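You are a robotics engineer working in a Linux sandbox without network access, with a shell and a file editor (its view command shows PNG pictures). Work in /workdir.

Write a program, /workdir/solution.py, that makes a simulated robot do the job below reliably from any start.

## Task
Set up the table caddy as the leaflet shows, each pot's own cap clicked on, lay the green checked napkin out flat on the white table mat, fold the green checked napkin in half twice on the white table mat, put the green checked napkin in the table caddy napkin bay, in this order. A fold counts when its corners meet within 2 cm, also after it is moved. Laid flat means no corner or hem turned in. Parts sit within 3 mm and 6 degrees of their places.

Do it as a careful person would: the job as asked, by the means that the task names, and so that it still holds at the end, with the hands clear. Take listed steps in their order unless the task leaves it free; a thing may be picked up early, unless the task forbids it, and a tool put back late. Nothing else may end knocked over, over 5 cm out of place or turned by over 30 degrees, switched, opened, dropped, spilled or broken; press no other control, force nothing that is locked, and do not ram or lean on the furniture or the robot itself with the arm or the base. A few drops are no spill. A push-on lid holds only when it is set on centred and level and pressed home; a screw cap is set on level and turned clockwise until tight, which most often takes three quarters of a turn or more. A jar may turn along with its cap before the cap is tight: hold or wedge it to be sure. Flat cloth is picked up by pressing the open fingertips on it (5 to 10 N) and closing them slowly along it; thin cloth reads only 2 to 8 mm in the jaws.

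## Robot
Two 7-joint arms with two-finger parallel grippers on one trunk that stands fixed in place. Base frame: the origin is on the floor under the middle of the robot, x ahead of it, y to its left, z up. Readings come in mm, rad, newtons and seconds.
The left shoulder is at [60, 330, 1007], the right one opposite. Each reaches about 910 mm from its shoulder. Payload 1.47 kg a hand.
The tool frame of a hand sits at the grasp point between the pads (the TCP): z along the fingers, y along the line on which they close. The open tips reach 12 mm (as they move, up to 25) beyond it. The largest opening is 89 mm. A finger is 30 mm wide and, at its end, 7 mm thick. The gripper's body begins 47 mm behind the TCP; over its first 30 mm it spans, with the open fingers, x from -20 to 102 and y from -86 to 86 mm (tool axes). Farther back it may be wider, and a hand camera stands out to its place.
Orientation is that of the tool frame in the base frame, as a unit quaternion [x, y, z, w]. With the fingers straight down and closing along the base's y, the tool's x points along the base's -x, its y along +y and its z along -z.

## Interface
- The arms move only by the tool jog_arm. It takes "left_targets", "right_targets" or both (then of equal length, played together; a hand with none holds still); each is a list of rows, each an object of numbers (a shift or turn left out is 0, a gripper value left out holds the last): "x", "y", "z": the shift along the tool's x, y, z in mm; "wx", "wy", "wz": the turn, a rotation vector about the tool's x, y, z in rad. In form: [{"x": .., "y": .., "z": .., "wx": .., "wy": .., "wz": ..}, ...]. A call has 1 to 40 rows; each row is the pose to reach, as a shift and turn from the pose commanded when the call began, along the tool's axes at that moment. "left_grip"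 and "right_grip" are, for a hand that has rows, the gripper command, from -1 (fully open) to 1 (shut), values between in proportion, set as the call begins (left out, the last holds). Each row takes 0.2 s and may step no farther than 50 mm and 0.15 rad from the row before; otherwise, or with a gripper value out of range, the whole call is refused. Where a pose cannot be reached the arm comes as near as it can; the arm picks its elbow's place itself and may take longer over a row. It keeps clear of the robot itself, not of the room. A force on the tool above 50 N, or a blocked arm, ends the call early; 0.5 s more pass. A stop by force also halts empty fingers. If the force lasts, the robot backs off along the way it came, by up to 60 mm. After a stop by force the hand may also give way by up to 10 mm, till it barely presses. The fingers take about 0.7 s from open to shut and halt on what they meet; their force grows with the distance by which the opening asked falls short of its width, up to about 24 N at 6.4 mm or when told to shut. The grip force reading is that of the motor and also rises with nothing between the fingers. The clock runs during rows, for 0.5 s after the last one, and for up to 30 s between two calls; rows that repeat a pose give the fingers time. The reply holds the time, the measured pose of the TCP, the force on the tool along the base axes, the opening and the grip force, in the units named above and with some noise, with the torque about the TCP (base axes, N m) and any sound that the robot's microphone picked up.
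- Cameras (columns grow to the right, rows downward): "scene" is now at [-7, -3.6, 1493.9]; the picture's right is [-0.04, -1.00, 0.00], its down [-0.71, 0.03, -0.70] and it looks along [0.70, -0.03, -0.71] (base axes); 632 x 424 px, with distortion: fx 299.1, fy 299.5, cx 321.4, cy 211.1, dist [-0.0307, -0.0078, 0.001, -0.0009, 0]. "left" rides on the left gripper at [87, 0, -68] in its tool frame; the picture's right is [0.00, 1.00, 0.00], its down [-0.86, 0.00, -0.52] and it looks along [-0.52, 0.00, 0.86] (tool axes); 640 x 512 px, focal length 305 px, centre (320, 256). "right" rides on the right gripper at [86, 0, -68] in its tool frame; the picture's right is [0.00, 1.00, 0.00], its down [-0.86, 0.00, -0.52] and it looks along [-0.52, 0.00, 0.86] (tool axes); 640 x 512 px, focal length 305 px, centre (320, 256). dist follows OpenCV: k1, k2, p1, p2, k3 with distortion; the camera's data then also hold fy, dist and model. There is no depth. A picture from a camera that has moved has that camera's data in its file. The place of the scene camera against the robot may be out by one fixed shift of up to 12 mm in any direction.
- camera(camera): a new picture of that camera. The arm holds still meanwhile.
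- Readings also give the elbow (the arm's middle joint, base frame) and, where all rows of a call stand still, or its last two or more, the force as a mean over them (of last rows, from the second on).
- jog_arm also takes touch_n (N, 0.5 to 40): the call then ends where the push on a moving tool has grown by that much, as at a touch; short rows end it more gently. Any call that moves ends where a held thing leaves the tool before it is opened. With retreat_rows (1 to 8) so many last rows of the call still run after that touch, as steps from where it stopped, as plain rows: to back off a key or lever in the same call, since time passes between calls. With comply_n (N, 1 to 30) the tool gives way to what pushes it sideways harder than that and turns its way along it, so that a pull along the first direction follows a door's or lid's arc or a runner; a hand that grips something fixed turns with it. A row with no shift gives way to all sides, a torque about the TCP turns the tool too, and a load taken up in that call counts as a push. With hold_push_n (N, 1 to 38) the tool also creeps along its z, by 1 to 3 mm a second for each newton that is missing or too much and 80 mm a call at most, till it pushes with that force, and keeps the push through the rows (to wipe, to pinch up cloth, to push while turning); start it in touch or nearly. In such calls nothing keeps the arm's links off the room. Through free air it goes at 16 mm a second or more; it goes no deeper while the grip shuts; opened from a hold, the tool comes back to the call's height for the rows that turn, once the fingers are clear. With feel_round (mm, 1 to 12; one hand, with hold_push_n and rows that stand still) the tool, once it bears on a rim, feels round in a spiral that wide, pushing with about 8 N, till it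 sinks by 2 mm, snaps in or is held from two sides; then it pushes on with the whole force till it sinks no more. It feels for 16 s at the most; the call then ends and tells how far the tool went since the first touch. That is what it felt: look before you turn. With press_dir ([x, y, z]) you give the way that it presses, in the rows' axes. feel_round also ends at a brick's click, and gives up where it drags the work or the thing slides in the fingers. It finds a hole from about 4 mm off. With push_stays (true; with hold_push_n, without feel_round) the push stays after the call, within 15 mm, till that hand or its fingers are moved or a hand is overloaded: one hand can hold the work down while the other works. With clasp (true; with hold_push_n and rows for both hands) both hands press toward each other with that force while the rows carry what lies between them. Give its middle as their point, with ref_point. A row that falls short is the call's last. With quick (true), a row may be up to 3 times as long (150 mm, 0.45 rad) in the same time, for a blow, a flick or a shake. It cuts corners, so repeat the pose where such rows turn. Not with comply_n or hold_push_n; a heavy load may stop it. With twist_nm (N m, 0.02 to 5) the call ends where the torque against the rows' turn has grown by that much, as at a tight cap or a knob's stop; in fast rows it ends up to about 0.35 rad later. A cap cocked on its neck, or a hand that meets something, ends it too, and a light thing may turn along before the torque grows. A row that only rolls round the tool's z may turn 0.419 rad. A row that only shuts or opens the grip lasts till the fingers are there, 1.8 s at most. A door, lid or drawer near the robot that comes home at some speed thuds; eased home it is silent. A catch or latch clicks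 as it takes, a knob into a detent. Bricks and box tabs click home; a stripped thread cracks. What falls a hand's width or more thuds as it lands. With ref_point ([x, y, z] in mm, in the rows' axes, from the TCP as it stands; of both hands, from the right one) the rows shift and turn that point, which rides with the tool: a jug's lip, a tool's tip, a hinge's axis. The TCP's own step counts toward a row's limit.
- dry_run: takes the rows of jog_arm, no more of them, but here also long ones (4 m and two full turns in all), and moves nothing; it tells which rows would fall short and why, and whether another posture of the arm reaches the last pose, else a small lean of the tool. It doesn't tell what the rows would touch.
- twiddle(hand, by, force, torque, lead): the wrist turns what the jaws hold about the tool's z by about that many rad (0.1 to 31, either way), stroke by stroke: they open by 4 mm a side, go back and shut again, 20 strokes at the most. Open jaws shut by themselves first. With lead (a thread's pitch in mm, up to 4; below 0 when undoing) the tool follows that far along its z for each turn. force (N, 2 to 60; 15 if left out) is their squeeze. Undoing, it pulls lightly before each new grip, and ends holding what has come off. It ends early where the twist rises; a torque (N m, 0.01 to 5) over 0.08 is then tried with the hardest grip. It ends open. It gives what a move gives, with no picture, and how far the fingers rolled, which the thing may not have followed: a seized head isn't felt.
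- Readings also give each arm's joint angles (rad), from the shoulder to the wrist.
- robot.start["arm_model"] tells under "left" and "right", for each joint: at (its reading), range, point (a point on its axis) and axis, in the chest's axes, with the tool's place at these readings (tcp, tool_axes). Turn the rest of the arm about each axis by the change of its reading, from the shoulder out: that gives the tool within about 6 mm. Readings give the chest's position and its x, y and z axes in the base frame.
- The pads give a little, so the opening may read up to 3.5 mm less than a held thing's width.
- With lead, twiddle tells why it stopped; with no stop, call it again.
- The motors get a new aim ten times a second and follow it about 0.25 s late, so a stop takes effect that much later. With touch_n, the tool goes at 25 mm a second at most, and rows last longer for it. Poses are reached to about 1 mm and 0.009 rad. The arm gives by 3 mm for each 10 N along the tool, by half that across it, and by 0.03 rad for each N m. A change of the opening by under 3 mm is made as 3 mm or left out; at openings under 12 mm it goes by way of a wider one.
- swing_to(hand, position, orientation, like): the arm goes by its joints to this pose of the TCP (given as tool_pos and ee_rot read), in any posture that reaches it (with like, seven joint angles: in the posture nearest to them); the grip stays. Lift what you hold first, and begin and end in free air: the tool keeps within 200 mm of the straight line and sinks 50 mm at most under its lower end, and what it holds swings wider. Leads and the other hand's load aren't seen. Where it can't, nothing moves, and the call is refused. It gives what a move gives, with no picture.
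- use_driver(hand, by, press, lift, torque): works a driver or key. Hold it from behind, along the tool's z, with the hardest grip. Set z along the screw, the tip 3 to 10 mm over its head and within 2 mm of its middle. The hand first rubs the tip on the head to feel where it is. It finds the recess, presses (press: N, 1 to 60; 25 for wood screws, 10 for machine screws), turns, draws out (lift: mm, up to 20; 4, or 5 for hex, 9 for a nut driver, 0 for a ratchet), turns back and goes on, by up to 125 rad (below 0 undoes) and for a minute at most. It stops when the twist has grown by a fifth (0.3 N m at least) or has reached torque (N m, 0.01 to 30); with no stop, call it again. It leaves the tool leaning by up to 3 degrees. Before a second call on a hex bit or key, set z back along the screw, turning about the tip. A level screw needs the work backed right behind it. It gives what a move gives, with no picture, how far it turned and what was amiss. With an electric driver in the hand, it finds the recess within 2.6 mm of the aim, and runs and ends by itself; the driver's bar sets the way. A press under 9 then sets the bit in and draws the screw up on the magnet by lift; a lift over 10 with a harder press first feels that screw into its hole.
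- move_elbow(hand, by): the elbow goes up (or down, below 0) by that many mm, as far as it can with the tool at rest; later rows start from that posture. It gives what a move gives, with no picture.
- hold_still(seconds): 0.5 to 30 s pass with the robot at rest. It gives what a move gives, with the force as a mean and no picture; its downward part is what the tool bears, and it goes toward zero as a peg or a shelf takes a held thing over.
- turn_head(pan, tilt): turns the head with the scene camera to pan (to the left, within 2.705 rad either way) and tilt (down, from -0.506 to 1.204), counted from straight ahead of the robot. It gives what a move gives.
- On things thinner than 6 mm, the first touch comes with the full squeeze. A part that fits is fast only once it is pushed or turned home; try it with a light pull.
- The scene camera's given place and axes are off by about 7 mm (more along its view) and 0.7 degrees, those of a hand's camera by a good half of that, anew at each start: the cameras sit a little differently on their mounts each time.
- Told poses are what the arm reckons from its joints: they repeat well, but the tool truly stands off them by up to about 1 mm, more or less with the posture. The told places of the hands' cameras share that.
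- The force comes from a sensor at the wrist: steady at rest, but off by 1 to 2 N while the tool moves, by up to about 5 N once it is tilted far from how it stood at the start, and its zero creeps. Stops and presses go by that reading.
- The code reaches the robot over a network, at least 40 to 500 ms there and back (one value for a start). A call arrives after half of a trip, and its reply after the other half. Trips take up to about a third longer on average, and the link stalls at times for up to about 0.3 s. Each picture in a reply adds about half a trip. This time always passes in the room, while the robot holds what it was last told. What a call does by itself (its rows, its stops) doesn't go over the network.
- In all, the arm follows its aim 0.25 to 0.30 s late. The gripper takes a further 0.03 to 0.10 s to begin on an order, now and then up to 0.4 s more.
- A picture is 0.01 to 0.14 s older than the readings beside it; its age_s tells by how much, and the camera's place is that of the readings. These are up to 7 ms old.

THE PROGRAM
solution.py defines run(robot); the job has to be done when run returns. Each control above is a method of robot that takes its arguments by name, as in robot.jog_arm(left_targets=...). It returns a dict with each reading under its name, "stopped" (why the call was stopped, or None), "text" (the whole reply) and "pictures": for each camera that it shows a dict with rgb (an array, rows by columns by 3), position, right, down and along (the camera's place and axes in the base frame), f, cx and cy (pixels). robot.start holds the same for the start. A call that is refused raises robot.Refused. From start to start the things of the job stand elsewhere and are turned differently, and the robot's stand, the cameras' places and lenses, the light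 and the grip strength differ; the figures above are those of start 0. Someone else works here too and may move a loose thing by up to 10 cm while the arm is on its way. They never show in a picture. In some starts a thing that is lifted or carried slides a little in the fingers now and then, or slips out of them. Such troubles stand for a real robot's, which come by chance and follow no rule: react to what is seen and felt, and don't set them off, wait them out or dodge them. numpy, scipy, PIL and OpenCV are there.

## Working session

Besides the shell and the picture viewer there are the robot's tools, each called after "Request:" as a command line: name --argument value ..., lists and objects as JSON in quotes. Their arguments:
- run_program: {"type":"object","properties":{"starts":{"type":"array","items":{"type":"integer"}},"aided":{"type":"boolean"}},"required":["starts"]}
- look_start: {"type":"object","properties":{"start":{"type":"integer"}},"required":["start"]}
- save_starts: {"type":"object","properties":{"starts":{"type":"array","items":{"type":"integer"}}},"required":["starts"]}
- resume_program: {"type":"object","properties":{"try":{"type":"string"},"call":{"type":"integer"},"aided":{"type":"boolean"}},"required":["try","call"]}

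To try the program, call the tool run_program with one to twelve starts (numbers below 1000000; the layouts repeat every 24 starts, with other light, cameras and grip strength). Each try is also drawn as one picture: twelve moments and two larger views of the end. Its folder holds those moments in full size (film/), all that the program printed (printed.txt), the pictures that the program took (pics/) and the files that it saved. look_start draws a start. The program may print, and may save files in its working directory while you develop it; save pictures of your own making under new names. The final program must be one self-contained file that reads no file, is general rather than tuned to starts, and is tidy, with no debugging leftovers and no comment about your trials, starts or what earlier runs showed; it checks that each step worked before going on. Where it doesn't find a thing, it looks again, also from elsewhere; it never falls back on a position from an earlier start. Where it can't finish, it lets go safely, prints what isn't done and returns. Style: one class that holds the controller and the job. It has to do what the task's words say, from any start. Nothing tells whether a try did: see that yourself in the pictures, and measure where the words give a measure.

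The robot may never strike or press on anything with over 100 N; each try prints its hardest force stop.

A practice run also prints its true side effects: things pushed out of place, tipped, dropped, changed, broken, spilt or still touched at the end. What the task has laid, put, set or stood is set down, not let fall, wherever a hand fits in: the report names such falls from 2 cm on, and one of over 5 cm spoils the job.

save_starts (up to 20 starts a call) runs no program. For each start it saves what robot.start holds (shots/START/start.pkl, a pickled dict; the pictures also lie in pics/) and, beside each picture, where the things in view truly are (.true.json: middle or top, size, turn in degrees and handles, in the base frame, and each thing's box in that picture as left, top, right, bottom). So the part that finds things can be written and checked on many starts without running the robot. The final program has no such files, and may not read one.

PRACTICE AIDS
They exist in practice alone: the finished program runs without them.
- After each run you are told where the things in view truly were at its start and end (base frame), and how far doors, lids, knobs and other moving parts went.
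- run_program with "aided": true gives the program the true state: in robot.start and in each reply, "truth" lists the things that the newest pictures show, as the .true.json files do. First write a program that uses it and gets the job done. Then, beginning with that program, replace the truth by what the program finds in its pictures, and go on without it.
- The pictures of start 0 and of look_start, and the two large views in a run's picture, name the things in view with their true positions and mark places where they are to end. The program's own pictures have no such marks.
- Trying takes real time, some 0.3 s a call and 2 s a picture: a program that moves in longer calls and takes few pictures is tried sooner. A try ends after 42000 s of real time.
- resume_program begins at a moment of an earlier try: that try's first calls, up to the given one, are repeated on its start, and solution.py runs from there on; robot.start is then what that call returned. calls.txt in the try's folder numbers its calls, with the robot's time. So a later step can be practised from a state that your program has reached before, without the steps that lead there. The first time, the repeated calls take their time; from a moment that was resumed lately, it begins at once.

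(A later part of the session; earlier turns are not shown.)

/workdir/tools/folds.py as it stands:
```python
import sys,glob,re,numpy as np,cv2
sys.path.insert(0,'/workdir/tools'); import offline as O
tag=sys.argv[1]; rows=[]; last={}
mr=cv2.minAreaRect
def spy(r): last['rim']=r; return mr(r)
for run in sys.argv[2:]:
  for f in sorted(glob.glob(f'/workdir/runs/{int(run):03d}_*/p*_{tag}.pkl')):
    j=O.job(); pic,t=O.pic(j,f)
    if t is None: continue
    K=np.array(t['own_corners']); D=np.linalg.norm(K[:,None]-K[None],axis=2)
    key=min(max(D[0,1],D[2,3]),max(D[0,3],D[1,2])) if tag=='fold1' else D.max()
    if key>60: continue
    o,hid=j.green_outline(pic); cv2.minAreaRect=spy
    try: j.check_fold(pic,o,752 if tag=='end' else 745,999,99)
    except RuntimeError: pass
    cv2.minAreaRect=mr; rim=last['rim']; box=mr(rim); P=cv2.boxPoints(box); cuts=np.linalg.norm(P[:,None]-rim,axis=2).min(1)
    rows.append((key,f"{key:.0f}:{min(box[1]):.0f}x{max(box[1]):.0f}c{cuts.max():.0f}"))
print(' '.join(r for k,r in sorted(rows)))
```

```bash
cd /workdir; python3 tools/folds.py fold2 31 32 36 37 38 2>&1 | fold -w 200; echo; python3 tools/folds.py end 31 32 36 37 38 2>&1 | fold -w 200; echo;  python3 tools/folds.py fold1 31 32 36 37 38 2>&1 | fold -w 200
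```

```text
7:170x171c8 7:167x170c9 7:167x171c6 7:170x172c5 7:168x169c7 7:167x172c13 8:166x170c7 8:170x173c9 8:170x170c10 8:168x168c8 8:172x190c18 9:167x171c9 9:167x172c8 9:170x170c8 9:170x171c8 9:170x173c12 9:16
9x170c8 10:170x171c8 10:169x169c6 10:168x172c8 11:169x170c6 11:168x168c6 11:170x175c11 12:169x170c6 12:170x171c6 12:167x171c9 12:168x170c9 12:192x194c13 12:192x194c26 13:168x168c8 14:169x170c6 14:171x
171c10 15:169x171c7 15:169x169c6 15:169x169c8 16:168x168c7 16:170x171c10 16:170x171c8 16:169x172c12 16:170x171c12 16:171x171c7 17:169x174c7 17:168x168c6 17:169x174c16 18:170x173c10 18:168x168c8 20:172
x174c12 20:172x174c13 21:172x172c9 22:168x174c13 22:169x172c9 23:170x173c6 24:174x174c11 24:170x172c11 24:170x174c15 25:169x171c8 25:165x174c11 28:169x171c8 32:170x172c12 36:191x192c61 41:179x187c24 4
5:172x188c25 45:182x185c26 47:172x180c39 51:179x186c22 51:171x180c18 54:180x184c25 58:161x179c14 58:161x179c15 58:172x175c22 58:172x185c28 58:182x198c55 58:177x178c23 59:174x188c24

8:170x172c7 9:171x174c8 9:171x172c7 9:173x174c9 9:172x173c8 10:173x175c8 10:173x177c10 10:172x178c9 10:171x174c8 10:172x173c7 10:172x175c9 10:173x175c14 10:179x182c14 11:172x172c7 11:174x174c7 12:172x
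173c8 12:172x173c7 12:172x176c18 14:173x176c9 14:174x178c10 14:171x178c10 14:175x179c11 15:173x175c6 15:174x178c10 15:175x178c9 16:171x176c9 16:172x176c10 17:181x189c24 17:174x177c11 17:172x176c10 17:
172x178c10 17:173x177c10 18:173x179c11 18:174x187c19 18:171x176c10 19:174x179c14 20:172x180c10 26:172x176c8 36:179x191c25 44:167x174c26 55:171x179c31

3:166x330c13 3:169x333c7 3:190x332c16 4:168x330c6 4:168x332c7 4:178x337c14 4:168x332c7 4:177x333c14 4:176x336c13 5:166x330c6 5:168x332c7 5:168x332c6 5:169x331c7 5:170x334c13 6:168x340c7 6:169x330c6 6:
169x332c7 6:169x333c7 6:170x337c10 6:176x333c15 6:167x337c14 6:168x334c7 6:169x329c6 6:179x335c14 6:168x332c7 6:174x338c10 7:168x330c6 7:168x332c9 7:168x336c7 7:169x333c7 7:168x330c7 7:173x333c10 7:17
0x332c9 7:166x332c7 7:176x335c15 7:178x333c14 7:166x332c7 8:180x334c12 8:167x334c8 8:168x332c7 8:172x335c8 8:166x333c7 8:168x334c7 8:167x332c8 8:174x335c12 9:166x333c6 9:171x333c8 9:170x332c7 9:168x33
6c7 9:186x332c17 10:196x344c11 10:182x334c25 10:168x332c8 11:167x331c8 11:170x336c6 11:174x332c14 12:169x334c8 12:171x338c9 12:178x336c10 14:168x334c9 16:167x343c15 18:182x351c30 19:175x337c13 20:168x
342c14 24:181x338c15 29:178x338c16 36:174x358c36 47:151x335c11 48:180x334c18
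```

```bash
cd /workdir; ls runs/038_start120/*.pkl runs/038_start121/*.pkl | grep -E "p(3[0-9]|40)_" ; python3 tools/multi.py 38_start120 3 2.2 ortho p31_ p32_ p34_ 2>&1 | tail -3; cat tools/multi.py
```

```text
runs/038_start120/p30_edge2.pkl
runs/038_start120/p31_fold2.pkl
runs/038_start120/p32_fold2.pkl
runs/038_start120/p33_edge.pkl
runs/038_start120/p34_fold2.pkl
runs/038_start120/p35_look_down.pkl
runs/038_start120/p36_kite.pkl
runs/038_start120/p37_look_down.pkl
runs/038_start120/p38_kite.pkl
runs/038_start120/p39_kite.pkl
runs/038_start120/p40_kite.pkl
runs/038_start121/p30_kite.pkl
runs/038_start121/p31_mid.pkl
runs/038_start121/p32_laid.pkl
runs/038_start121/p33_flat.pkl
runs/038_start121/p34_fold1.pkl
runs/038_start121/p35_turned.pkl
runs/038_start121/p36_edge2.pkl
runs/038_start121/p37_fold2.pkl
runs/038_start121/p38_edge.pkl
runs/038_start121/p39_put_in_bay.pkl
runs/038_start121/p40_end.pkl
    return _nx.concatenate(arrs, 0, dtype=dtype, casting=casting)
           ~~~~~~~~~~~~~~~^^^^^^^^^^^^^^^^^^^^^^^^^^^^^^^^^^^^^^^
ValueError: need at least one array to concatenate
import sys,glob,pickle,cv2,numpy as np,re
sys.path.insert(0,'/workdir/tools')
from geo import *
# multi.py run cols scale mode idx...   (mode: raw | ortho) rows=idx, cols=starts
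run=sys.argv[1]; cols=int(sys.argv[2]); sc=float(sys.argv[3]); mode=sys.argv[4]
a=run.split('_')
ds=sorted(glob.glob(f'/workdir/runs/{int(a[0]):03d}_*'),key=lambda d:int(re.findall(r'\d+',d)[-1]))
if len(a)>1: ds=[d for d in ds if d.split('start')[-1] in a[1:]]
ims=[]
for key in sys.argv[5:]:
  for d in ds:
    fs=sorted(glob.glob(d+'/p[0-9]*.pkl'),key=lambda f:int(re.findall(r'/p(\d+)',f)[-1]))
    if key.lstrip('-').isdigit(): sel=[fs[int(key)-(int(key)>0)]] if abs(int(key))<=len(fs) else []
    elif key.endswith('^'): sel=[f for f in fs if key[:-1] in f.split('/')[-1]][:1]
    elif key.endswith('$'): sel=[f for f in fs if key[:-1] in f.split('/')[-1]][-1:]
    else: sel=[f for f in fs if key in f.split('/')[-1]]
    for f in sel:
        D=pickle.load(open(f,'rb'))
        if mode!='raw':
            box=(490,950,-130,450) if mode=='ortho' else tuple(map(int,mode.split(',')))
            c=ortho(D['pic'],*box,743,sc)[:,:,::-1].copy()
            for t in D.get('truth') or []:
                for i,q in enumerate(t.get('own_corners',[])):
                    uv=(int((box[3]-q[1])*sc),int((box[1]-q[0])*sc)); cv2.circle(c,uv,3,(0,0,255),-1); cv2.putText(c,str(i),uv,0,0.5,(0,0,255),1)
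        else:
            im=D['pic']['rgb'][:,:,::-1]
            c=np.zeros((512,640,3),np.uint8); c[:im.shape[0],:im.shape[1]]=im
            c=cv2.resize(c,None,fx=sc,fy=sc,interpolation=cv2.INTER_CUBIC if sc>1 else cv2.INTER_AREA)
        cv2.putText(c,d.split('start')[-1]+' '+f.split('/')[-1][:-4],(4,16),0,0.55,(0,255,255),1); ims.append(c)
while len(ims)%cols: ims.append(ims[0]*0)
cv2.imwrite('/workdir/view/a.png',np.vstack([np.hstack(ims[i:i+cols]) for i in range(0,len(ims),cols)]))
```

```bash
cd /workdir; python3 tools/multi.py 38_120 3 1.9 540,860,-100,200 p31_ p32_ p34_ 2>&1 | tail -3; cp view/a.png view/b.png; python3 tools/multi.py 38_121 2 1.9 560,920,-400,-60 p40_  2>&1 | tail -3; python3 tools/multi.py 38_121_120 3 1.0 raw p40_end p31_fold2 p34_fold2 2>&1 | tail -3; cp view/a.png view/c.png;  python3 tools/multi.py 38_121 2 2.2 560,920,-400,-60 p40_
```

```text
(no output)
```

View /workdir/view/b.png

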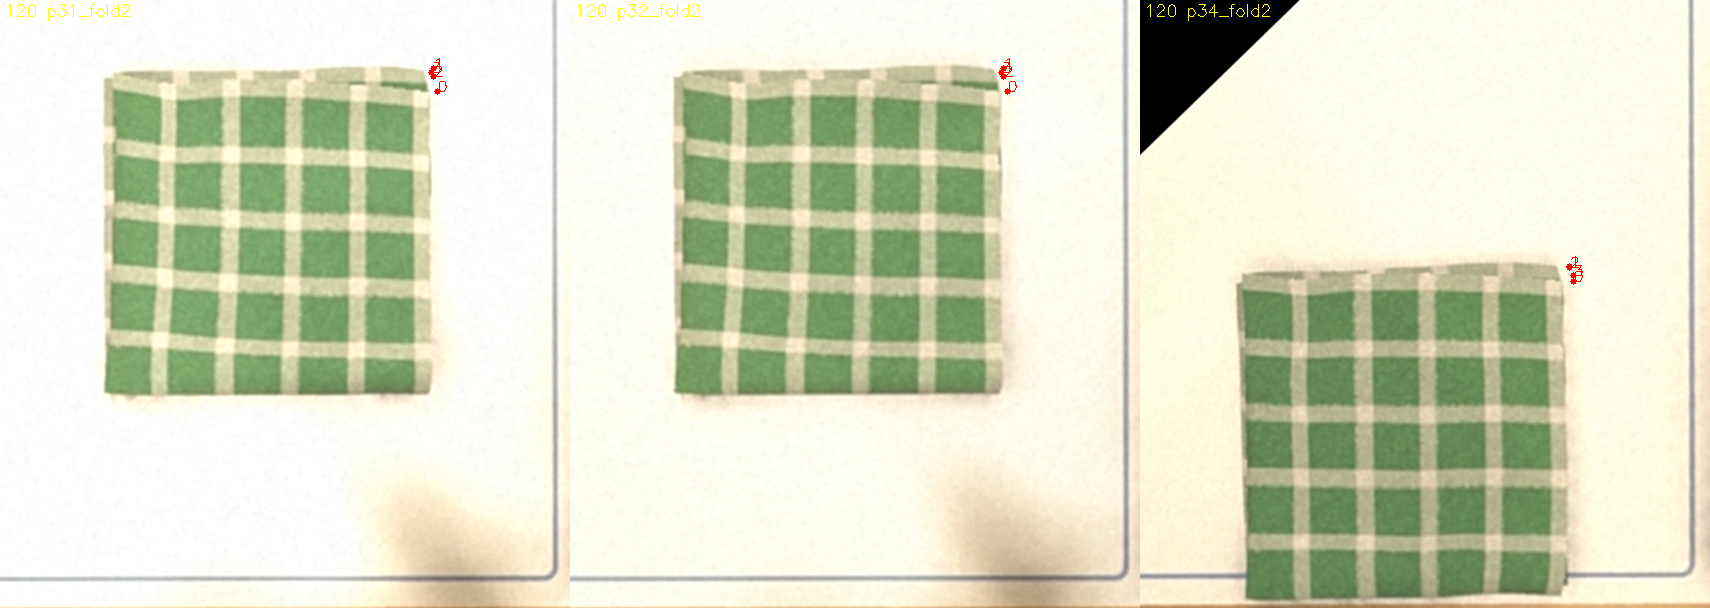

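View /workdir/view/a.png

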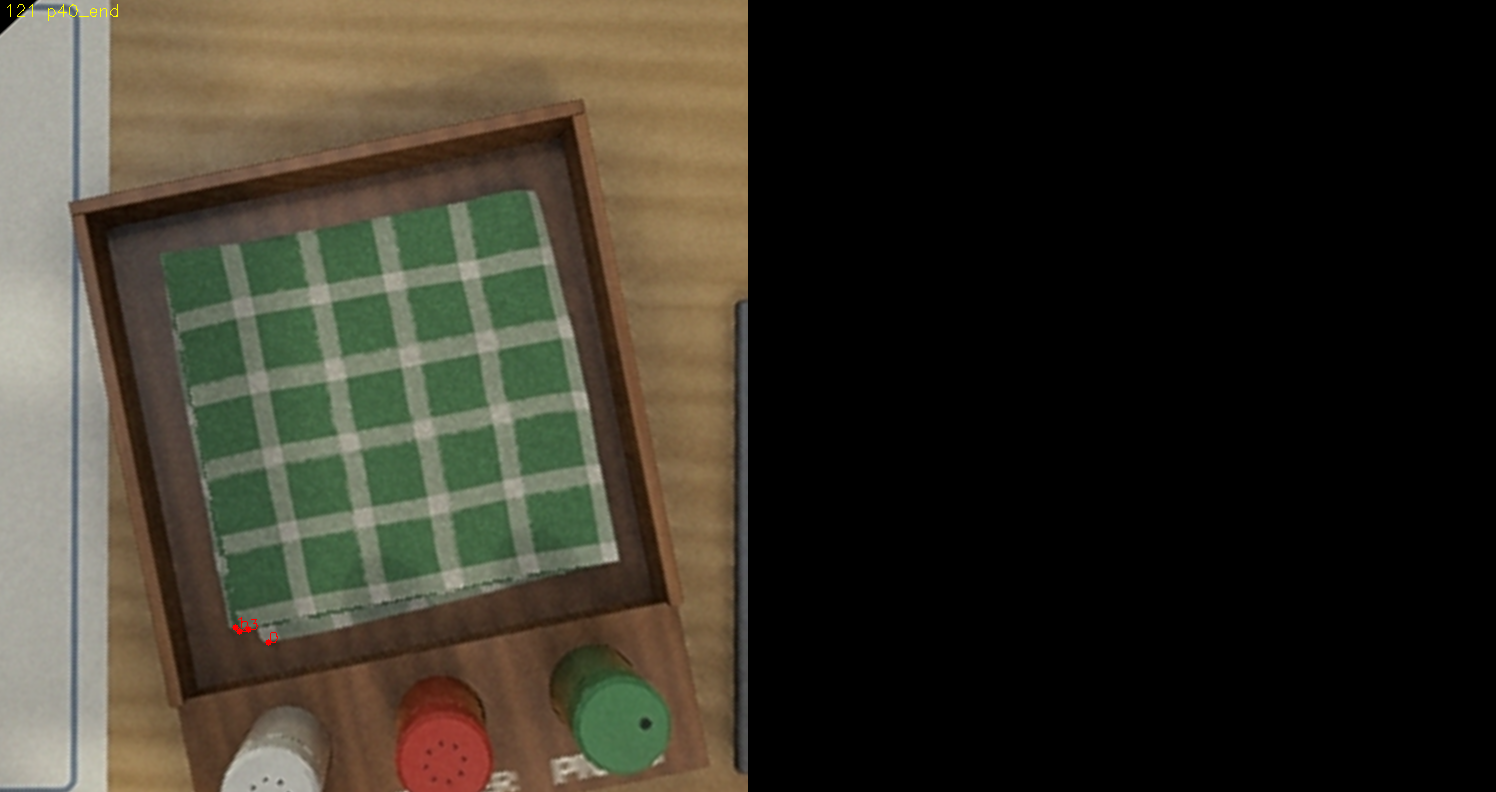

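```bash
cd /workdir; cat src/d_caddy.py
```

```text
    # ------------------------------------------------------------------ finding the caddy and its parts

    def slot(self, index, kind=None):
        """The foot of what tops a well, or of such a thing once it is there."""
        middle, inward = self.caddy
        z = {'well': RIM, 'sunk pot': FLOOR, 'cap': CAP_SEAT}[kind or self.slots[index]]
        return np.r_[middle + (1 - index) * WELL_PITCH * toward(inward + 90), z]

    def bay(self):
        """The middle of the napkin bay."""
        return self.caddy[0] + WELLS_TO_BAY * toward(self.caddy[1])

    def find_caddy(self, pics, least=2):
        """Search for the row of wells, with what stands in them. Returns whether so many tops were found."""
        feet = {'well': RIM, 'sunk pot': FLOOR, 'cap': CAP_SEAT}
        maps = [self.top_map(pics, kind, colour, feet[kind]) for kind, colour in zip(self.slots, COLOURS)]
        best = (0.3, None)
        for inward in range(-60, 61, 2):
            dx, dy = toward(inward + 90) * WELL_PITCH / CELL
            row = np.prod([cv2.warpAffine(m, np.array([[1, 0, k * dy], [0, 1, k * dx]]), m.shape[::-1])
                           for m, k in zip(maps, (-1, 0, 1))], axis=0) ** (1 / 3)
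            if row.max() > best[0]:
                best = (row.max(), (GRID.reshape(-1, 2)[row.argmax()], inward))
        if best[1] is None:
            return False
        before, self.caddy = self.caddy, best[1]
        if any(self.track_caddy(pic, least) for pic in pics):
            return True
        self.caddy = before
        return False

    def track_caddy(self, pic, least):
        """Correct the caddy's place if the picture shows at least so many wells' tops near it."""
        found = {i: self.confirm(pic, self.slots[i], COLOURS[i], self.slot(i)) for i in range(3)}
        found = {i: foot[:2] for i, foot in found.items() if foot is not None}
        if len(found) < least:
            return False
        inward = heading(found[min(found)] - found[max(found)]) - 90 if len(found) > 1 else self.caddy[1]
        self.caddy = (np.mean([xy - (1 - i) * WELL_PITCH * toward(inward + 90) for i, xy in found.items()], axis=0), inward)
        return True

    def find_parts(self, pics):
        """The feet of the pots and caps that still stand loose, by (kind, colour)."""
        parts = {}
        for index, colour in enumerate(COLOURS):
            pot = self.slot(index)
            for kind in {'well': ('pot', 'cap'), 'sunk pot': ('cap',), 'cap': ()}[self.slots[index]]:
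                tops = self.top_map(pics, kind, colour, BOARD)
                tops[np.linalg.norm(GRID - pot[:2], axis=2) < 35] = 0
                best = 0
                for _ in range(5):
                    likeness, foot = tops.max(), np.r_[GRID.reshape(-1, 2)[tops.argmax()], BOARD]
                    tops[np.linalg.norm(GRID - foot[:2], axis=2) < 25] = 0
                    found = [self.match(pic, kind, colour, foot, 10) for pic in pics if likeness > 0.25]
                    merit = likeness * sum(merit for _, merit in found)
                    if merit > best:
                        best, parts[kind, colour] = merit, np.median([f for f, m in found if m], axis=0)
                pot = parts.get((kind, colour), pot)
        return parts

    def patches(self, pics, kind, colour, twin):
        """Places, away from its twin of the same colour, where the pictures agree on a patch of a part's colour."""
        heights, solid = np.arange(TABLE + 8, RIM + 30, 8), []
        for z in heights:
            maps = []
            for pic in pics:
                plan, shown = self.plan_view(pic, self.tint(pic, colour, 0.35), z)
                if colour == 'white':           # on the mat it shows only by its shading
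                    pale, shade = (self.plan_view(pic, image, z)[0] for image in (self.tint(pic, colour, -0.3), pic['log'][..., 1]))
                    shading = cv2.morphologyEx(shade, cv2.MORPH_GRADIENT, np.ones((3, 3)))
                    on_mat = (self.ring_mean(pale, 32, 40) > 0.6) & (GRID[..., 1] > self.slot(0)[1])
                    plan = np.where(on_mat, np.clip(shading / 0.06 - 0.7, 0, 1) * pale, plan)
                filled = cv2.morphologyEx(plan, cv2.MORPH_CLOSE, np.ones((13, 13)))
                fits = self.ring_mean(filled, 0, 16 + WAIST[kind] / 3.5) - self.ring_mean(plan, 42, 46)
                maps.append(np.where(self.ring_mean(shown, 0, 20) > 0.9, fits, 9))
            worst, next_worst = np.sort(maps, axis=0)[:2]
            solid.append(worst * (next_worst < 9) * (np.linalg.norm(GRID - twin[:2], axis=2) > 33)
                         * (np.linalg.norm(GRID - SHOULDER[RIGHT][:2], axis=2) < 830))
        solid, places = np.array(solid), []
        while solid.max() > 0.25 and len(places) < 2:
            level, row, column = np.unravel_index(solid.argmax(), solid.shape)
            places.append(np.r_[GRID[row, column], heights[level]])
            solid[:, np.linalg.norm(GRID - places[-1][:2], axis=2) < 45] = 0
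        return places

    def examine(self, kind, colour, place, twin):
        """Look at a place closely from three sides. Returns the middle and the axis of the part there, or None."""
        pics = []
        for side in (110, 0, -110):
            self.move({RIGHT: [pose(place, 860, heading(place - SHOULDER[RIGHT]) + side)]}, WIDE)
            pics.append(self.look())
        return self.lie(pics, kind, colour, next((p for p in self.patches(pics, kind, colour, twin) if gap(p, place) < 40), place))

    def calibrate(self, pics):
        """Work out how the camera sits on the hand from how the wells and parts agree between pictures."""
        things = [('well', None, self.slot(i)) for i in range(3)] + [(*part, foot) for part, foot in self.find_parts(pics).items()]
        feet = np.array([foot for _, _, foot in things])
        tops = np.array([SHAPES[kind][0][-1][1] * UP for kind, _, _ in things])
        for reach in (10, 4):
            sightings = []
            for pic in (self.remounted(p, self.mount) for p in pics):
                found = {i: self.confirm(pic, kind, colour, feet[i], reach) for i, (kind, colour, _) in enumerate(things)
                         if self.in_view(pic, feet[i] + tops[i] + 20 * CIRCLE).all()}
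                sightings += [(pic, i, self.project(pic, foot + tops[i])) for i, foot in found.items() if foot is not None]

            def misfit(v):
                points = np.c_[v[6:].reshape(-1, 2), feet[:, 2]] + tops
                return np.concatenate([v[:6] / 15] + [self.project(self.remounted(pic, v[:6]), points[i]) - pixel
                                                      for pic, i, pixel in sightings])

            solution = least_squares(misfit, np.r_[self.mount, feet[:, :2].ravel()], loss='soft_l1', f_scale=0.5).x
            self.mount, feet[:, :2] = solution[:6], solution[6:].reshape(-1, 2)

    def survey(self, need=None):
        """Look at the caddy and the loose parts, also from elsewhere. Returns the middle and axis of a needed part."""
        twin = need and self.parts.get(('cap', need[1]), self.slot(COLOURS.index(need[1])))
        self.rise([RIGHT], 880)
        for aside in ((0, 0), (0, -90), (10, 130), (-50, 290)):
            pics = []
            for eye, yaw, lean in (((660, -340, 1060), -70, 31), ((720, -460, 1040), 0, 22), ((690, -270, 1060), 90, 22)):
                self.move({RIGHT: [self.view_from(moved(np.array(eye, float), aside), yaw, lean)]},
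                          None if self.carried else WIDE, span=None)
                pics.append(self.look())
            if not self.find_caddy(pics) and (need is None or self.caddy is None):
                continue
            if not self.mount.any():
                self.calibrate(pics)
                pics = [self.remounted(pic, self.mount) for pic in pics]
                self.find_caddy(pics)
                self.parts = self.find_parts(pics)
            if need is None:
                return None
            places = [foot + WAIST[need[0]] * UP for part, foot in self.find_parts(pics).items() if part == need]
            for place in places + self.patches(pics, *need, twin):
                found = gap(place, twin) > 33 and self.examine(*need, place, twin)
                if found:
                    return found
        raise RuntimeError('the %s was not found' % (' '.join(need[::-1]) if need else 'caddy'))

    # ------------------------------------------------------------------ pots and caps

    def grip_pose(self, point, goal, turn):
        """The least tilted pose that grips a round part at a point and, turned, also reaches its goal."""
        for tilt in range(0, 36, 2):
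            for swerve in (0, -15, 15, -30, -45, -60):
                yaw = self.board_yaw + swerve
                ends = [pose(p, p[2], a, tilt * toward(a)) for p, a in ((point, yaw), (goal, yaw + turn))]
                if all(self.posture(RIGHT, raised(q, dz))[0] < 618 for q in ends for dz in (0, 90)):
                    return ends[0]
        raise RuntimeError('a part is out of reach')

    def wanted_turn(self, pic=None, colour=None, foot=None, usual=None):
        """How far a part is to be turned: from the board's way to the caddy's, a cap with its holes in line."""
        usual = self.caddy[1] + 90 - self.board_yaw if usual is None else usual
        if pic is None:
            return usual
        holes = self.caddy[1] - 90 - self.hole_heading(pic, colour, foot)
        return usual + wrap(holes - usual, 360 / CAP_HOLES[colour][0])

    def held_foot(self):
        tcp, turn = self.frame(RIGHT)
        return tcp + turn.apply(self.carried[0])

    def carrying_pose(self, foot, turn=0.):
        """The pose that brings the held part's foot to a place, turned about the vertical."""
        q = self.at(RIGHT)
        q = pose(foot, foot[2], q[3] + turn, np.linalg.norm(q[4:]) * toward(heading(q[4:]) + turn))
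        return moved(q, attitude(q).apply(TIP * UP - self.carried[0]))

    def check_held(self):
        if self.width(RIGHT) < 10:
            raise RuntimeError('the part is not in the fingers')

    def close_on(self, point):
        """Grip the part between the fingers and note where a point of it is in the hand."""
        q = self.at(RIGHT)
        self.grip(RIGHT, 0)
        self.check_held()
        tcp, tool = self.frame(RIGHT)
        self.carried = (tool.inv().apply(point - tcp) * [1, 0, 1], q)

    def come_down_on(self, middle, yaw, opening):
        """Lower the open fingers round a part. Returns whether they got past its middle."""
        outward = heading(middle - SHOULDER[RIGHT])
        q = self.within_reach(RIGHT, pose(middle, middle[2] - 5, outward + np.clip(wrap(yaw - outward), -160, 160)), 612)
        self.rise([RIGHT], 850)
        self.move({RIGHT: [pose(q, z, q[3], q[4:]) for z in (850, 828)]}, opening, span=None)
        self.shift({RIGHT: q[:3] - self.at(RIGHT)[:3]}, 18, touch_n=3)
        return self.at(RIGHT)[2] < middle[2] + 2

    def set_down(self, place, yaw, lean, opening):
        """Take the held part's middle over a place with the fingers leaning so, set it down and ease the grip."""
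        q = self.at(RIGHT)
        self.move({RIGHT: [raised(q, 25), pose(q, q[2] + 40, q[3])]}, step=30, span=615)
        self.carry(place, yaw, 75, RIM + 52)
        q = pose(place, place[2], yaw, lean * toward(yaw))
        q = moved(q, attitude(q).apply(TIP * UP - self.carried[0]))
        self.move({RIGHT: [raised(q, 40), raised(q, 18)]}, step=25, span=None)
        self.shift({RIGHT: -33 * UP}, 11, touch_n=3)
        self.check_held()
        self.grip(RIGHT, opening)

    def take_stray(self, kind, middle, axis):
        """Grip a part that has strayed from its place; one that has fallen over is turned upright."""
        standing = abs(axis[2]) > 0.97
        if not any(self.come_down_on(middle, yaw, 52) for yaw in ((0, 90, 45, -45) if standing else [heading(axis)])):
            if self.come_down_on(middle, heading(axis) + 90, 80):
                self.close_on(middle)
                self.set_down(np.r_[self.bay() - (30, 0), FLOOR + 18], 0, 0, 80)
                self.carried = None
            raise RuntimeError(f'the fallen {kind} left no room for the fingers')
        if standing and axis[2] > 0:
            return self.close_on(middle - WAIST[kind] * UP)
        self.close_on(middle)
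        x, _, z = self.frame(RIGHT)[1].inv().apply(-UP if standing else axis)
        self.stand_up(kind, 90 + heading((x, z)))

    def stand_up(self, kind, angle):
        """Turn the held part, whose top is so far off the wrist's way, upright; the grip shifts while it rests on the mat."""
        place = np.array([630, self.slot(0)[1] + 170])
        while angle:
            tilt = 0 if angle < (70 if kind == 'pot' else 100) else 90 if angle < 156 else 180
            yaw, lean = (0, 0) if angle - tilt > 8 or not tilt else (150, -26)
            middle = np.r_[place, TABLE + (18 if tilt == 90 else WAIST[kind])]
            self.set_down(middle, yaw, min(angle - tilt - 5 * (tilt == 90), 70), 46)
            middle[:2], angle = self.held_foot()[:2], tilt + lean
            depth = 5 if angle else WAIST[kind] - HOLD[kind]
            q = pose(middle, middle[2], yaw, lean * toward(yaw))
            q = moved(q, depth * attitude(q).apply(UP))
            q[2] = max(q[2], self.standing(q, yaw, q[4:])[2] + 1)
            self.move({RIGHT: [raised(self.at(RIGHT), 1.5), q]}, step=20, span=None)
            self.close_on(middle if angle else middle - WAIST[kind] * UP)

    def pick_part(self, kind, colour):
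        """Grip a loose pot or cap. Returns how far it is to be turned."""
        foot = self.parts.pop((kind, colour), None)
        if foot is None:
            self.take_stray(kind, *self.survey((kind, colour)))
            return self.caddy[1] + 90 - self.at(RIGHT)[3]
        hold = HOLD[kind] * UP
        goal = self.slot(COLOURS.index(colour), 'sunk pot' if kind == 'pot' else 'cap') + hold
        turn = self.wanted_turn()
        q = self.grip_pose(foot + hold, goal, turn)
        hover = pose(q, foot[2] + (100 if kind == 'pot' else 75), q[3], q[4:])
        self.rise([RIGHT], 850)
        self.move({RIGHT: [pose(q, max(hover[2], 850), q[3], q[4:]), hover]}, 58, span=None)
        pic = self.look()
        foot = self.confirm(pic, kind, colour, foot, 8, 12)
        if foot is None:
            raise RuntimeError(f'the {colour} {kind} is not where it was seen')
        level = min((TABLE, BOARD, RIM), key=lambda z: abs(z - foot[2]))
        if abs(level - foot[2]) < 5:
            foot = pic['eye'] + (foot - pic['eye']) * (level - pic['eye'][2]) / (foot[2] - pic['eye'][2])
            foot = self.fit(pic, kind, foot, 3)[0]
        if kind == 'cap':
            turn = self.wanted_turn(pic, colour, foot)
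        q = self.grip_pose(foot + hold, goal, turn)
        q = raised(q, 0 if kind == 'pot' else 13 * np.sin(np.radians(np.linalg.norm(q[4:]))))
        self.move({RIGHT: [raised(q, 45 if kind == 'pot' else 24)]}, step=30, span=None)
        if kind == 'pot':
            blocked = self.shift({RIGHT: q[:3] - self.at(RIGHT)[:3]}, 8, touch_n=5)
        else:
            self.shift({RIGHT: q[:3] - self.at(RIGHT)[:3] - (8 if foot[2] < RIM + 5 else 0) * UP}, 12, touch_n=3)
            blocked = self.at(RIGHT)[2] > q[2] + 5
            if foot[2] < RIM + 5:
                self.shift({RIGHT: 3.5 * UP})
        if blocked:
            raise RuntimeError(f'the fingers met something above the {colour} {kind}')
        self.close_on(foot)
        return turn

    def carry(self, place, yaw, room, low=RIM + 20):
        """Take the held part to a place and a heading, keeping low wherever the pots leave so much room."""
        start, turn = self.held_foot(), yaw - self.at(RIGHT)[3]
        pots = [xy for (kind, _), xy in self.parts.items() if kind == 'pot']
        pots += [self.slot(i) for i in range(3) if self.slots[i] != 'well']
        path = []
        for share in np.linspace(0, 1, int(gap(start, place) / 20) + 2):
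            xy = start[:2] + (place[:2] - start[:2]) * share
            path.append(self.carrying_pose(np.r_[xy, low + 44 * any(gap(xy, pot) < room for pot in pots)], turn * share))
        self.move({RIGHT: path}, step=35, span=None)
        self.check_held()

    def seat_part(self, kind, colour, turn):
        """Put the held pot in its well, or the held cap on its pot, and let go."""
        index = COLOURS.index(colour)
        rim, seat, push = (RIM, FLOOR, 6) if kind == 'pot' else (FLOOR + 60, CAP_SEAT + 1, 13)
        yaw = np.clip(self.at(RIGHT)[3] + turn, *YAWS) - self.caddy[1]
        for _ in range(4):
            aim = yaw + self.caddy[1]
            self.carry(self.slot(index)[:2] - 34 * toward(aim), aim, 56 if kind == 'pot' else 74)
            pic = self.look()
            target = self.confirm(pic, self.slots[index], colour, self.slot(index), 9)
            if target is None:
                self.survey()
                self.move({RIGHT: [pose(self.slot(index), 900, aim, np.linalg.norm(self.carried[1][4:]) * toward(aim))]}, span=None)
                continue
            self.track_caddy(pic, 1)
            fits = {slid: self.fit(pic, kind, self.held_foot() - slid * UP, 7, 5) for slid in np.arange(0, HOLD[kind] + 6, 7)}
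            foot, support = fits[max(fits, key=lambda slid: fits[slid][1] - 0.02 * (slid > 0))]
            if support > 0.25:
                tcp, tool = self.frame(RIGHT)
                self.carried = (tool.inv().apply(foot - tcp), self.carried[1])
            turn = np.clip(aim + self.wanted_turn(pic, colour, foot, 0.), *YAWS) - aim if kind == 'cap' else 0.
            self.move({RIGHT: [self.carrying_pose(np.r_[target[:2], z], turn) for z in (foot[2], rim + 4)]}, step=25, span=None)
            self.shift({RIGHT: np.r_[target[:2], seat - 4] - self.held_foot()}, 9, touch_n=push)
            if self.held_foot()[2] > seat + 4:
                self.shift({RIGHT: 0 * UP}, 2, hold_push_n=max(push, 10), press_dir=self.press_down(RIGHT), feel_round=4)
            self.check_held()
            if self.held_foot()[2] < seat + 4:
                self.grip(RIGHT, 52)
                self.carried = None
                return
        raise RuntimeError(f'the {colour} {kind} did not go into its place')

    def put_pot(self, colour):
        index = COLOURS.index(colour)
        self.seat_part('pot', colour, self.pick_part('pot', colour))
        self.rise([RIGHT], 850)
        if self.confirm(self.look(), 'sunk pot', colour, self.slot(index, 'sunk pot'), 6) is None:
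            raise RuntimeError(f'the {colour} pot is not standing in its well')
        self.slots[index] = 'sunk pot'

    def put_cap(self, colour):
        """Set a cap on its pot, turn its holes in line and press it till it clicks."""
        index = COLOURS.index(colour)
        turn = self.pick_part('cap', colour)
        self.heard_snap = False
        self.seat_part('cap', colour, turn)
        q = self.at(RIGHT)
        for tries_left in (2, 1, 0):
            self.rise([RIGHT], 860)
            pic = self.look()
            foot = self.confirm(pic, 'cap', colour, self.slot(index, 'cap') + UP, 6)
            if foot is None:
                raise RuntimeError(f'the {colour} cap is not sitting on its pot')
            turn = self.wanted_turn(pic, colour, foot, 0.)
            if abs(turn) < 2.8 or not tries_left:
                break
            q = self.within_reach(RIGHT, pose(foot, q[2], np.clip(q[3] + turn, *YAWS) - turn), 618)
            self.move({RIGHT: [raised(q, 30), q]}, step=25, span=None)
            self.grip(RIGHT, 0)
            q = pose(foot, q[2], q[3] + turn, np.linalg.norm(q[4:]) * toward(heading(q[4:]) + turn))
            self.move({RIGHT: [q]}, span=None)
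            self.grip(RIGHT, 52)
        self.move({RIGHT: [pose(foot, foot[2] + dz, q[3]) for dz in (45, 19)]}, 0, step=25, span=625, wait=2)
        for force in (30, 40, 40):
            self.shift({RIGHT: -24 * UP}, 14, touch_n=force)
            pressed = self.at(RIGHT)[2] < CAP_SEAT + 18
            if self.heard_snap:
                break
        self.rise([RIGHT], 860)
        if not (self.heard_snap and pressed):
            self.parts['cap', colour] = foot
            raise RuntimeError(f'the {colour} cap did not click on')
        self.slots[index] = 'cap'
```

```bash
cd /workdir; cat src/c_sight.py; cat tools/offline.py
```

```text
    # ------------------------------------------------------------------ sight

    def look(self):
        """A picture from the right hand's camera, with the log of its colours and the hand's state."""
        told = self.call('camera', camera=RIGHT)['pictures'][RIGHT]
        return self.remounted({
            'told': np.array([told[k] for k in ('position', 'right', 'down', 'along')], float),
            'lens': np.array([[told['f'], 0, told['cx']], [0, told.get('fy', told['f']), told['cy']], [0, 0, 1]]),
            'dist': np.array(told.get('dist', np.zeros(5)), float),
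            'log': np.log(cv2.GaussianBlur(told['rgb'].astype(np.float32), (0, 0), 0.7) + 12),
            'hand': self.frame(RIGHT), 'opening': self.width(RIGHT)}, self.mount)

    @staticmethod
    def remounted(pic, mount):
        """The picture with its camera's place corrected by a shift and a turn (as a shift at 300 mm)."""
        axes = pic['told'][1:]
        return {**pic, 'eye': pic['told'][0] + mount[:3] @ axes,
                'axes': Rotation.from_rotvec(mount[3:] / 300).as_matrix() @ axes}

    @staticmethod
    def view_from(eye, yaw, lean=31):
        """The pose that puts the camera at a place; with the full lean it looks straight down."""
        q = pose(eye, eye[2], yaw, lean * toward(yaw))
        return moved(q, -attitude(q).apply(CAMERA))

    @staticmethod
    def project(pic, points):
        seen = (points - pic['eye']) @ pic['axes'].T
        x, y = (np.clip(seen[..., i] / np.maximum(seen[..., 2], 1), -2, 2) for i in (0, 1))
        k1, k2, p1, p2, k3 = pic['dist']
        r = x * x + y * y
        bent = np.stack([x * k + 2 * p1 * x * y + p2 * (r + 2 * x * x), y * k + p1 * (r + 2 * y * y) + 2 * p2 * x * y], -1)
        return bent * pic['lens'].diagonal()[:2] + pic['lens'][:2, 2]

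    @staticmethod
    def rays(pic, pixels):
        flat = cv2.undistortPoints(np.asarray(pixels, float)[:, None], pic['lens'], pic['dist'])[:, 0]
        return flat @ pic['axes'][:2] + pic['axes'][2]

    @staticmethod
    def sample(image, pixels):
        pixels = np.asarray(pixels, np.float32)
        values = cv2.remap(image, pixels.reshape(-1, pixels.shape[-2], 2), None, cv2.INTER_LINEAR,
                           borderMode=cv2.BORDER_REPLICATE)
        return values.reshape(pixels.shape[:-1] + image.shape[2:])

    def in_view(self, pic, points):
        """Which points lie in the picture and are not behind the hand's own fingers."""
        pixels = self.project(pic, points)
        rows, columns = pic['log'].shape[:2]
        clear = (pixels > 2).all(-1) & (pixels < [columns - 3, 0.91 * rows]).all(-1)
        tcp, turn = pic['hand']
        eye, way = (pic['eye'] - tcp) @ turn.as_matrix(), (points - pic['eye']) @ turn.as_matrix()
        for face in (17, 6, -6, -17):
            _, across, along = np.moveaxis(eye + way * (face - eye[0]) / np.minimum(way[..., :1], -1e-3), -1, 0)
            beside = np.abs(across) - pic['opening'] / 2
            clear &= ~((along < TIP) & (beside > -1.5) & (beside < 12 + 0.8 * (TIP - along)))
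        return clear

    def plan_view(self, pic, image, z):
        """The image laid on the table grid at a height, and which of the grid the picture shows."""
        points = np.dstack([GRID, np.full(GRID.shape[:2], z)])
        return self.sample(image, self.project(pic, points)), self.in_view(pic, points)

    @staticmethod
    def tint(pic, colour, bright=0.05):
        """How much each pixel has a part's colour, from 0 to 1; white is brighter than the picture by so much."""
        red, green, blue = np.moveaxis(pic['log'], 2, 0)
        if colour == 'white':
            share = np.minimum((blue - np.median(blue) - bright) / 0.2, (blue - red + 0.5) / 0.15)
        else:
            share = (red - green - 0.45) / 0.15 if colour == 'red' else (green - red - 0.02) / 0.12
        return np.clip(share, 0, 1).astype(np.float32)

    @staticmethod
    def ring_mean(plan, inner, outer):
        size = int(outer / CELL) + 1
        radius = np.hypot(*np.mgrid[-size:size + 1, -size:size + 1]) * CELL
        kernel = ((radius >= inner) & (radius <= outer)).astype(np.float32)
        return cv2.filter2D(plan.astype(np.float32), -1, kernel / kernel.sum())

    def top_map(self, pics, kind, colour, foot):
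        """For each place, how well such a thing's top fits there in all pictures that show the place."""
        z, maps = foot + SHAPES[kind][-1][0][1], []
        for pic in pics:
            if kind == 'well':
                plan, shown = self.plan_view(pic, pic['log'][..., 1], z)
                fits = np.minimum(2 * (self.ring_mean(plan, 20, 25) - self.ring_mean(plan, 10, 17)), 1)
            else:
                plan, shown = self.plan_view(pic, self.tint(pic, colour, 0.35), z)
                filled = cv2.morphologyEx(plan, cv2.MORPH_CLOSE, np.ones((13, 13)))
                fits = self.ring_mean(filled, 0, 14) - 0.7 * self.ring_mean(plan, 19, 24)
            maps.append(np.where(self.ring_mean(shown, 0, 18) > 0.8, fits, 9))
        views = np.sum(np.array(maps) < 9, axis=0)
        weight = np.select([views == 0, views < min(2, len(pics))], [0, 0.3 if kind == 'pot' else 0.8], 1)
        return (np.maximum(np.min(maps, axis=0), 0) * weight).astype(np.float32)

    def outline(self, pic, kind, foot, axis):
        """Pixels along a round thing's edges (of a tipped pot, its silhouette), and their outward normals."""
        shapes, pieces, silhouette = SHAPES[kind], [], kind == 'pot' and axis is not UP
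        for piece in shapes[:-1] + ([] if silhouette else [shapes[-1] if axis @ (pic['eye'] - foot) > 0 else shapes[0][:1]]):
            rings = np.vstack([radius * CIRCLE + z * UP for radius, z in piece])
            hull = cv2.convexHull(self.project(pic, foot + tipped(axis).apply(rings)).astype(np.float32))[:, 0]
            sides = np.roll(hull, -1, axis=0) - hull
            ends = np.r_[0, np.cumsum(np.linalg.norm(sides, axis=1))]
            walked = np.arange(0, ends[-1], 2.5)
            side = np.searchsorted(ends, walked, 'right') - 1
            along = sides[side] / np.diff(ends)[side, None]
            pieces.append(np.stack([hull[side] + along * (walked - ends[side])[:, None], along[:, ::-1] * [1, -1]], 1))
        seen = []
        for i, piece in enumerate(pieces):
            for edge, outward in (p.transpose(1, 0, 2) for p in pieces[i + 1:] + pieces[:i * silhouette]):
                piece = piece[(piece[:, 0] @ outward.T - (edge * outward).sum(1) > -1).any(1)]
            seen.append(piece)
        return np.vstack(seen).transpose(1, 0, 2)

    def fit(self, pic, kind, foot, reach, rise=0., axis=UP):
        """Move a thing's outline onto the picture's edges. Returns its foot and the edges' support."""
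        guess = foot = np.array(foot, float)
        for scale in (1, 0.4, 0.12):
            if not self.in_view(pic, foot + axis * SHAPES[kind][-1][0][1] + 12 * CIRCLE).any():
                return foot, 0.
            pixels, normals = self.outline(pic, kind, foot, axis)
            sight = foot + 0.7 * SHAPES[kind][0][-1][1] * axis - pic['eye']
            depth = sight @ pic['axes'][2]
            points = pic['eye'] + self.rays(pic, pixels) * depth
            shown = self.in_view(pic, points)
            if shown.mean() < 0.5:
                return foot, 0.
            pixels, normals, points = pixels[shown], normals[shown], points[shown]
            slopes = np.array([((self.project(pic, points + way) - pixels) * normals).sum(1) for way in np.eye(3)])
            steps = np.linspace(-scale, scale, 15)
            shifts = np.stack(np.meshgrid(steps * reach, steps * reach, steps * rise if rise else 0), -1).reshape(-1, 3)
            shifts[:, :2] += shifts[:, 2:] * sight[:2] / sight[2]
            offsets = shifts @ slopes
            line = np.arange(offsets.min() - 1, offsets.max() + 1, 0.25)
            half = max(0.7, reach * scale * pic['lens'][0, 0] / depth / 7)
            outer, inner = (self.sample(pic['log'], pixels[:, None] + (line + d)[:, None] * normals[:, None])
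                            for d in (half, -half))
            contrast = np.linalg.norm(outer - inner, axis=2)
            edges = contrast / (contrast + 0.3)
            support = edges[np.arange(len(pixels)), np.rint((offsets - line[0]) * 4).astype(int)].mean(1)
            best = np.argmax(support - 0.005 * np.linalg.norm(foot + shifts - guess, axis=1))
            foot = foot + shifts[best]
        return foot, support[best]

    def match(self, pic, kind, colour, foot, reach, rise=0.):
        """The foot of such a thing near a place, and by how much the picture bears it out."""
        foot, support = self.fit(pic, kind, foot, reach, rise)
        top = foot + SHAPES[kind][-1][0][1] * UP

        def ring(image, radius):
            return self.sample(image, self.project(pic, top + radius * CIRCLE)).mean()

        if kind == 'well':
            likely = ring(pic['log'][..., 1], 22) - ring(pic['log'][..., 1], 15) > 0.2
        else:
            likely = ring(self.tint(pic, colour), 13.3) > 0.3
        return foot, max(support - 0.27, 0) if likely else 0

    def confirm(self, pic, kind, colour, foot, reach=7., rise=0.):
        """The thing's exact foot if the picture shows it near there, else None."""
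        foot, merit = self.match(pic, kind, colour, foot, reach, rise)
        return foot if merit else None

    def shows_hollow(self, pics, middle, axis):
        """Whether a cap that lies so has the bright rim round its hollow at its foot."""
        votes = 0
        for pic in pics:
            facing = axis @ unit(middle - pic['eye'])
            rings = np.array([middle + tipped(axis).apply(r * CIRCLE - 7 * np.sign(facing) * UP) for r in range(10, 18)])
            shade = self.sample(pic['log'], self.project(pic, rings)).mean((1, 2))
            votes += facing * (np.max(shade - np.minimum.accumulate(shade)) - 0.05)
        return votes > 0

    def lie(self, pics, kind, colour, place):
        """How a part near a place lies: its middle and its axis from foot to top. None if it is not there."""
        def tried(middle, axis, reach):
            half = WAIST[kind] * axis
            feet, supports = zip(*(self.fit(pic, kind, middle - half, reach, axis=axis) for pic in pics))
            across = [np.eye(3) - np.outer(*[unit(foot + half - pic['eye'])] * 2) for pic, foot in zip(pics, feet)]
            met = np.linalg.solve(sum(across), sum(a @ (foot + half) for a, foot in zip(across, feet)))
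            miss = np.mean([np.linalg.norm(a @ (foot + half - met)) for a, foot in zip(across, feet)])
            return np.mean(supports) - 0.01 * miss - (kind == 'pot' and axis[2] < -0.5), met, axis

        def best(fits, count):
            return sorted(fits, key=lambda fit: -fit[0])[:count]

        fits = best([tried(place, np.r_[np.sqrt(1 - z * z) * toward(137.5 * i), z], 14)
                     for i, z in enumerate(np.linspace(1, -1, 100))], 5)
        fits = [tried(middle, sign * axis, 6) for _, middle, axis in fits for sign in (1, -1)]
        for step, count in ((0.22, 10), (0.14, 6), (0.08, 4), (0.04, 2)):
            fits = [best([tried(middle, unit(tipped(axis).apply(UP + step * way)), 4) for way in [0, *CIRCLE[::8]]], 1)[0]
                    for _, middle, axis in best(fits, count)]
        support, middle, axis = best(fits, 1)[0]
        if kind == 'cap' and not self.shows_hollow(pics, middle, axis):
            axis = -axis
        ring = middle + tipped(axis).apply(13 * CIRCLE)
        tinted = np.mean([self.sample(self.tint(pic, colour, -0.5), self.project(pic, ring)) for pic in pics])
        return (middle, axis) if support > 0.3 and tinted > 0.5 and middle[2] > TABLE else None

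    def hole_heading(self, pic, colour, foot):
        """The direction from a cap's middle to its hole, or to one of its ring of holes."""
        count, distance = CAP_HOLES[colour]
        ring = np.c_[toward(np.arange(360.)).T, np.zeros(360)]
        points = foot + 14 * UP + (distance + np.linspace(-1, 1, 5))[:, None, None] * ring
        shade = self.sample(pic['log'].mean(2), self.project(pic, points)).mean(0).reshape(count, -1).mean(0)
        return float(np.argmin(gaussian_filter1d(shade, 6, mode='wrap') - gaussian_filter1d(shade, 25, mode='wrap')))
"""job = offline.job(); pic = offline.pic(job, pkl)"""
import sys, os, glob, pickle, numpy as np, types
from scipy.spatial.transform import Rotation
np.set_printoptions(precision=1, suppress=True, linewidth=200, legacy='1.25')
G = {}; exec(''.join(open(f).read() for f in sorted(glob.glob('/workdir/src/*.py'))), G)
def job():
    j = G['CaddyJob'](types.SimpleNamespace(start={})); j.edge = 505.; j.mat = np.array([735, 79.]); j.caddy = (np.array([600., -230]), 0.); return j
def pic(j, f):
    D = pickle.load(open(f, 'rb')); j.state = dict(D['read']); j.mount = np.array(D.get('mount', np.zeros(6)))
    j.call = lambda *a, **k: {'pictures': {'right': D['pic']}}
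    for b in D.get('truth') or []:
        if b['name'] == 'table caddy napkin bay': j.caddy = (np.array(b['top'][:2]) - 134 * G['toward'](b['yaw'] + 90), b['yaw'] + 90)
    t = [t for t in D.get('truth') or [] if 'own_corners' in t]
    return j.look(), (t[0] if t else None)
```

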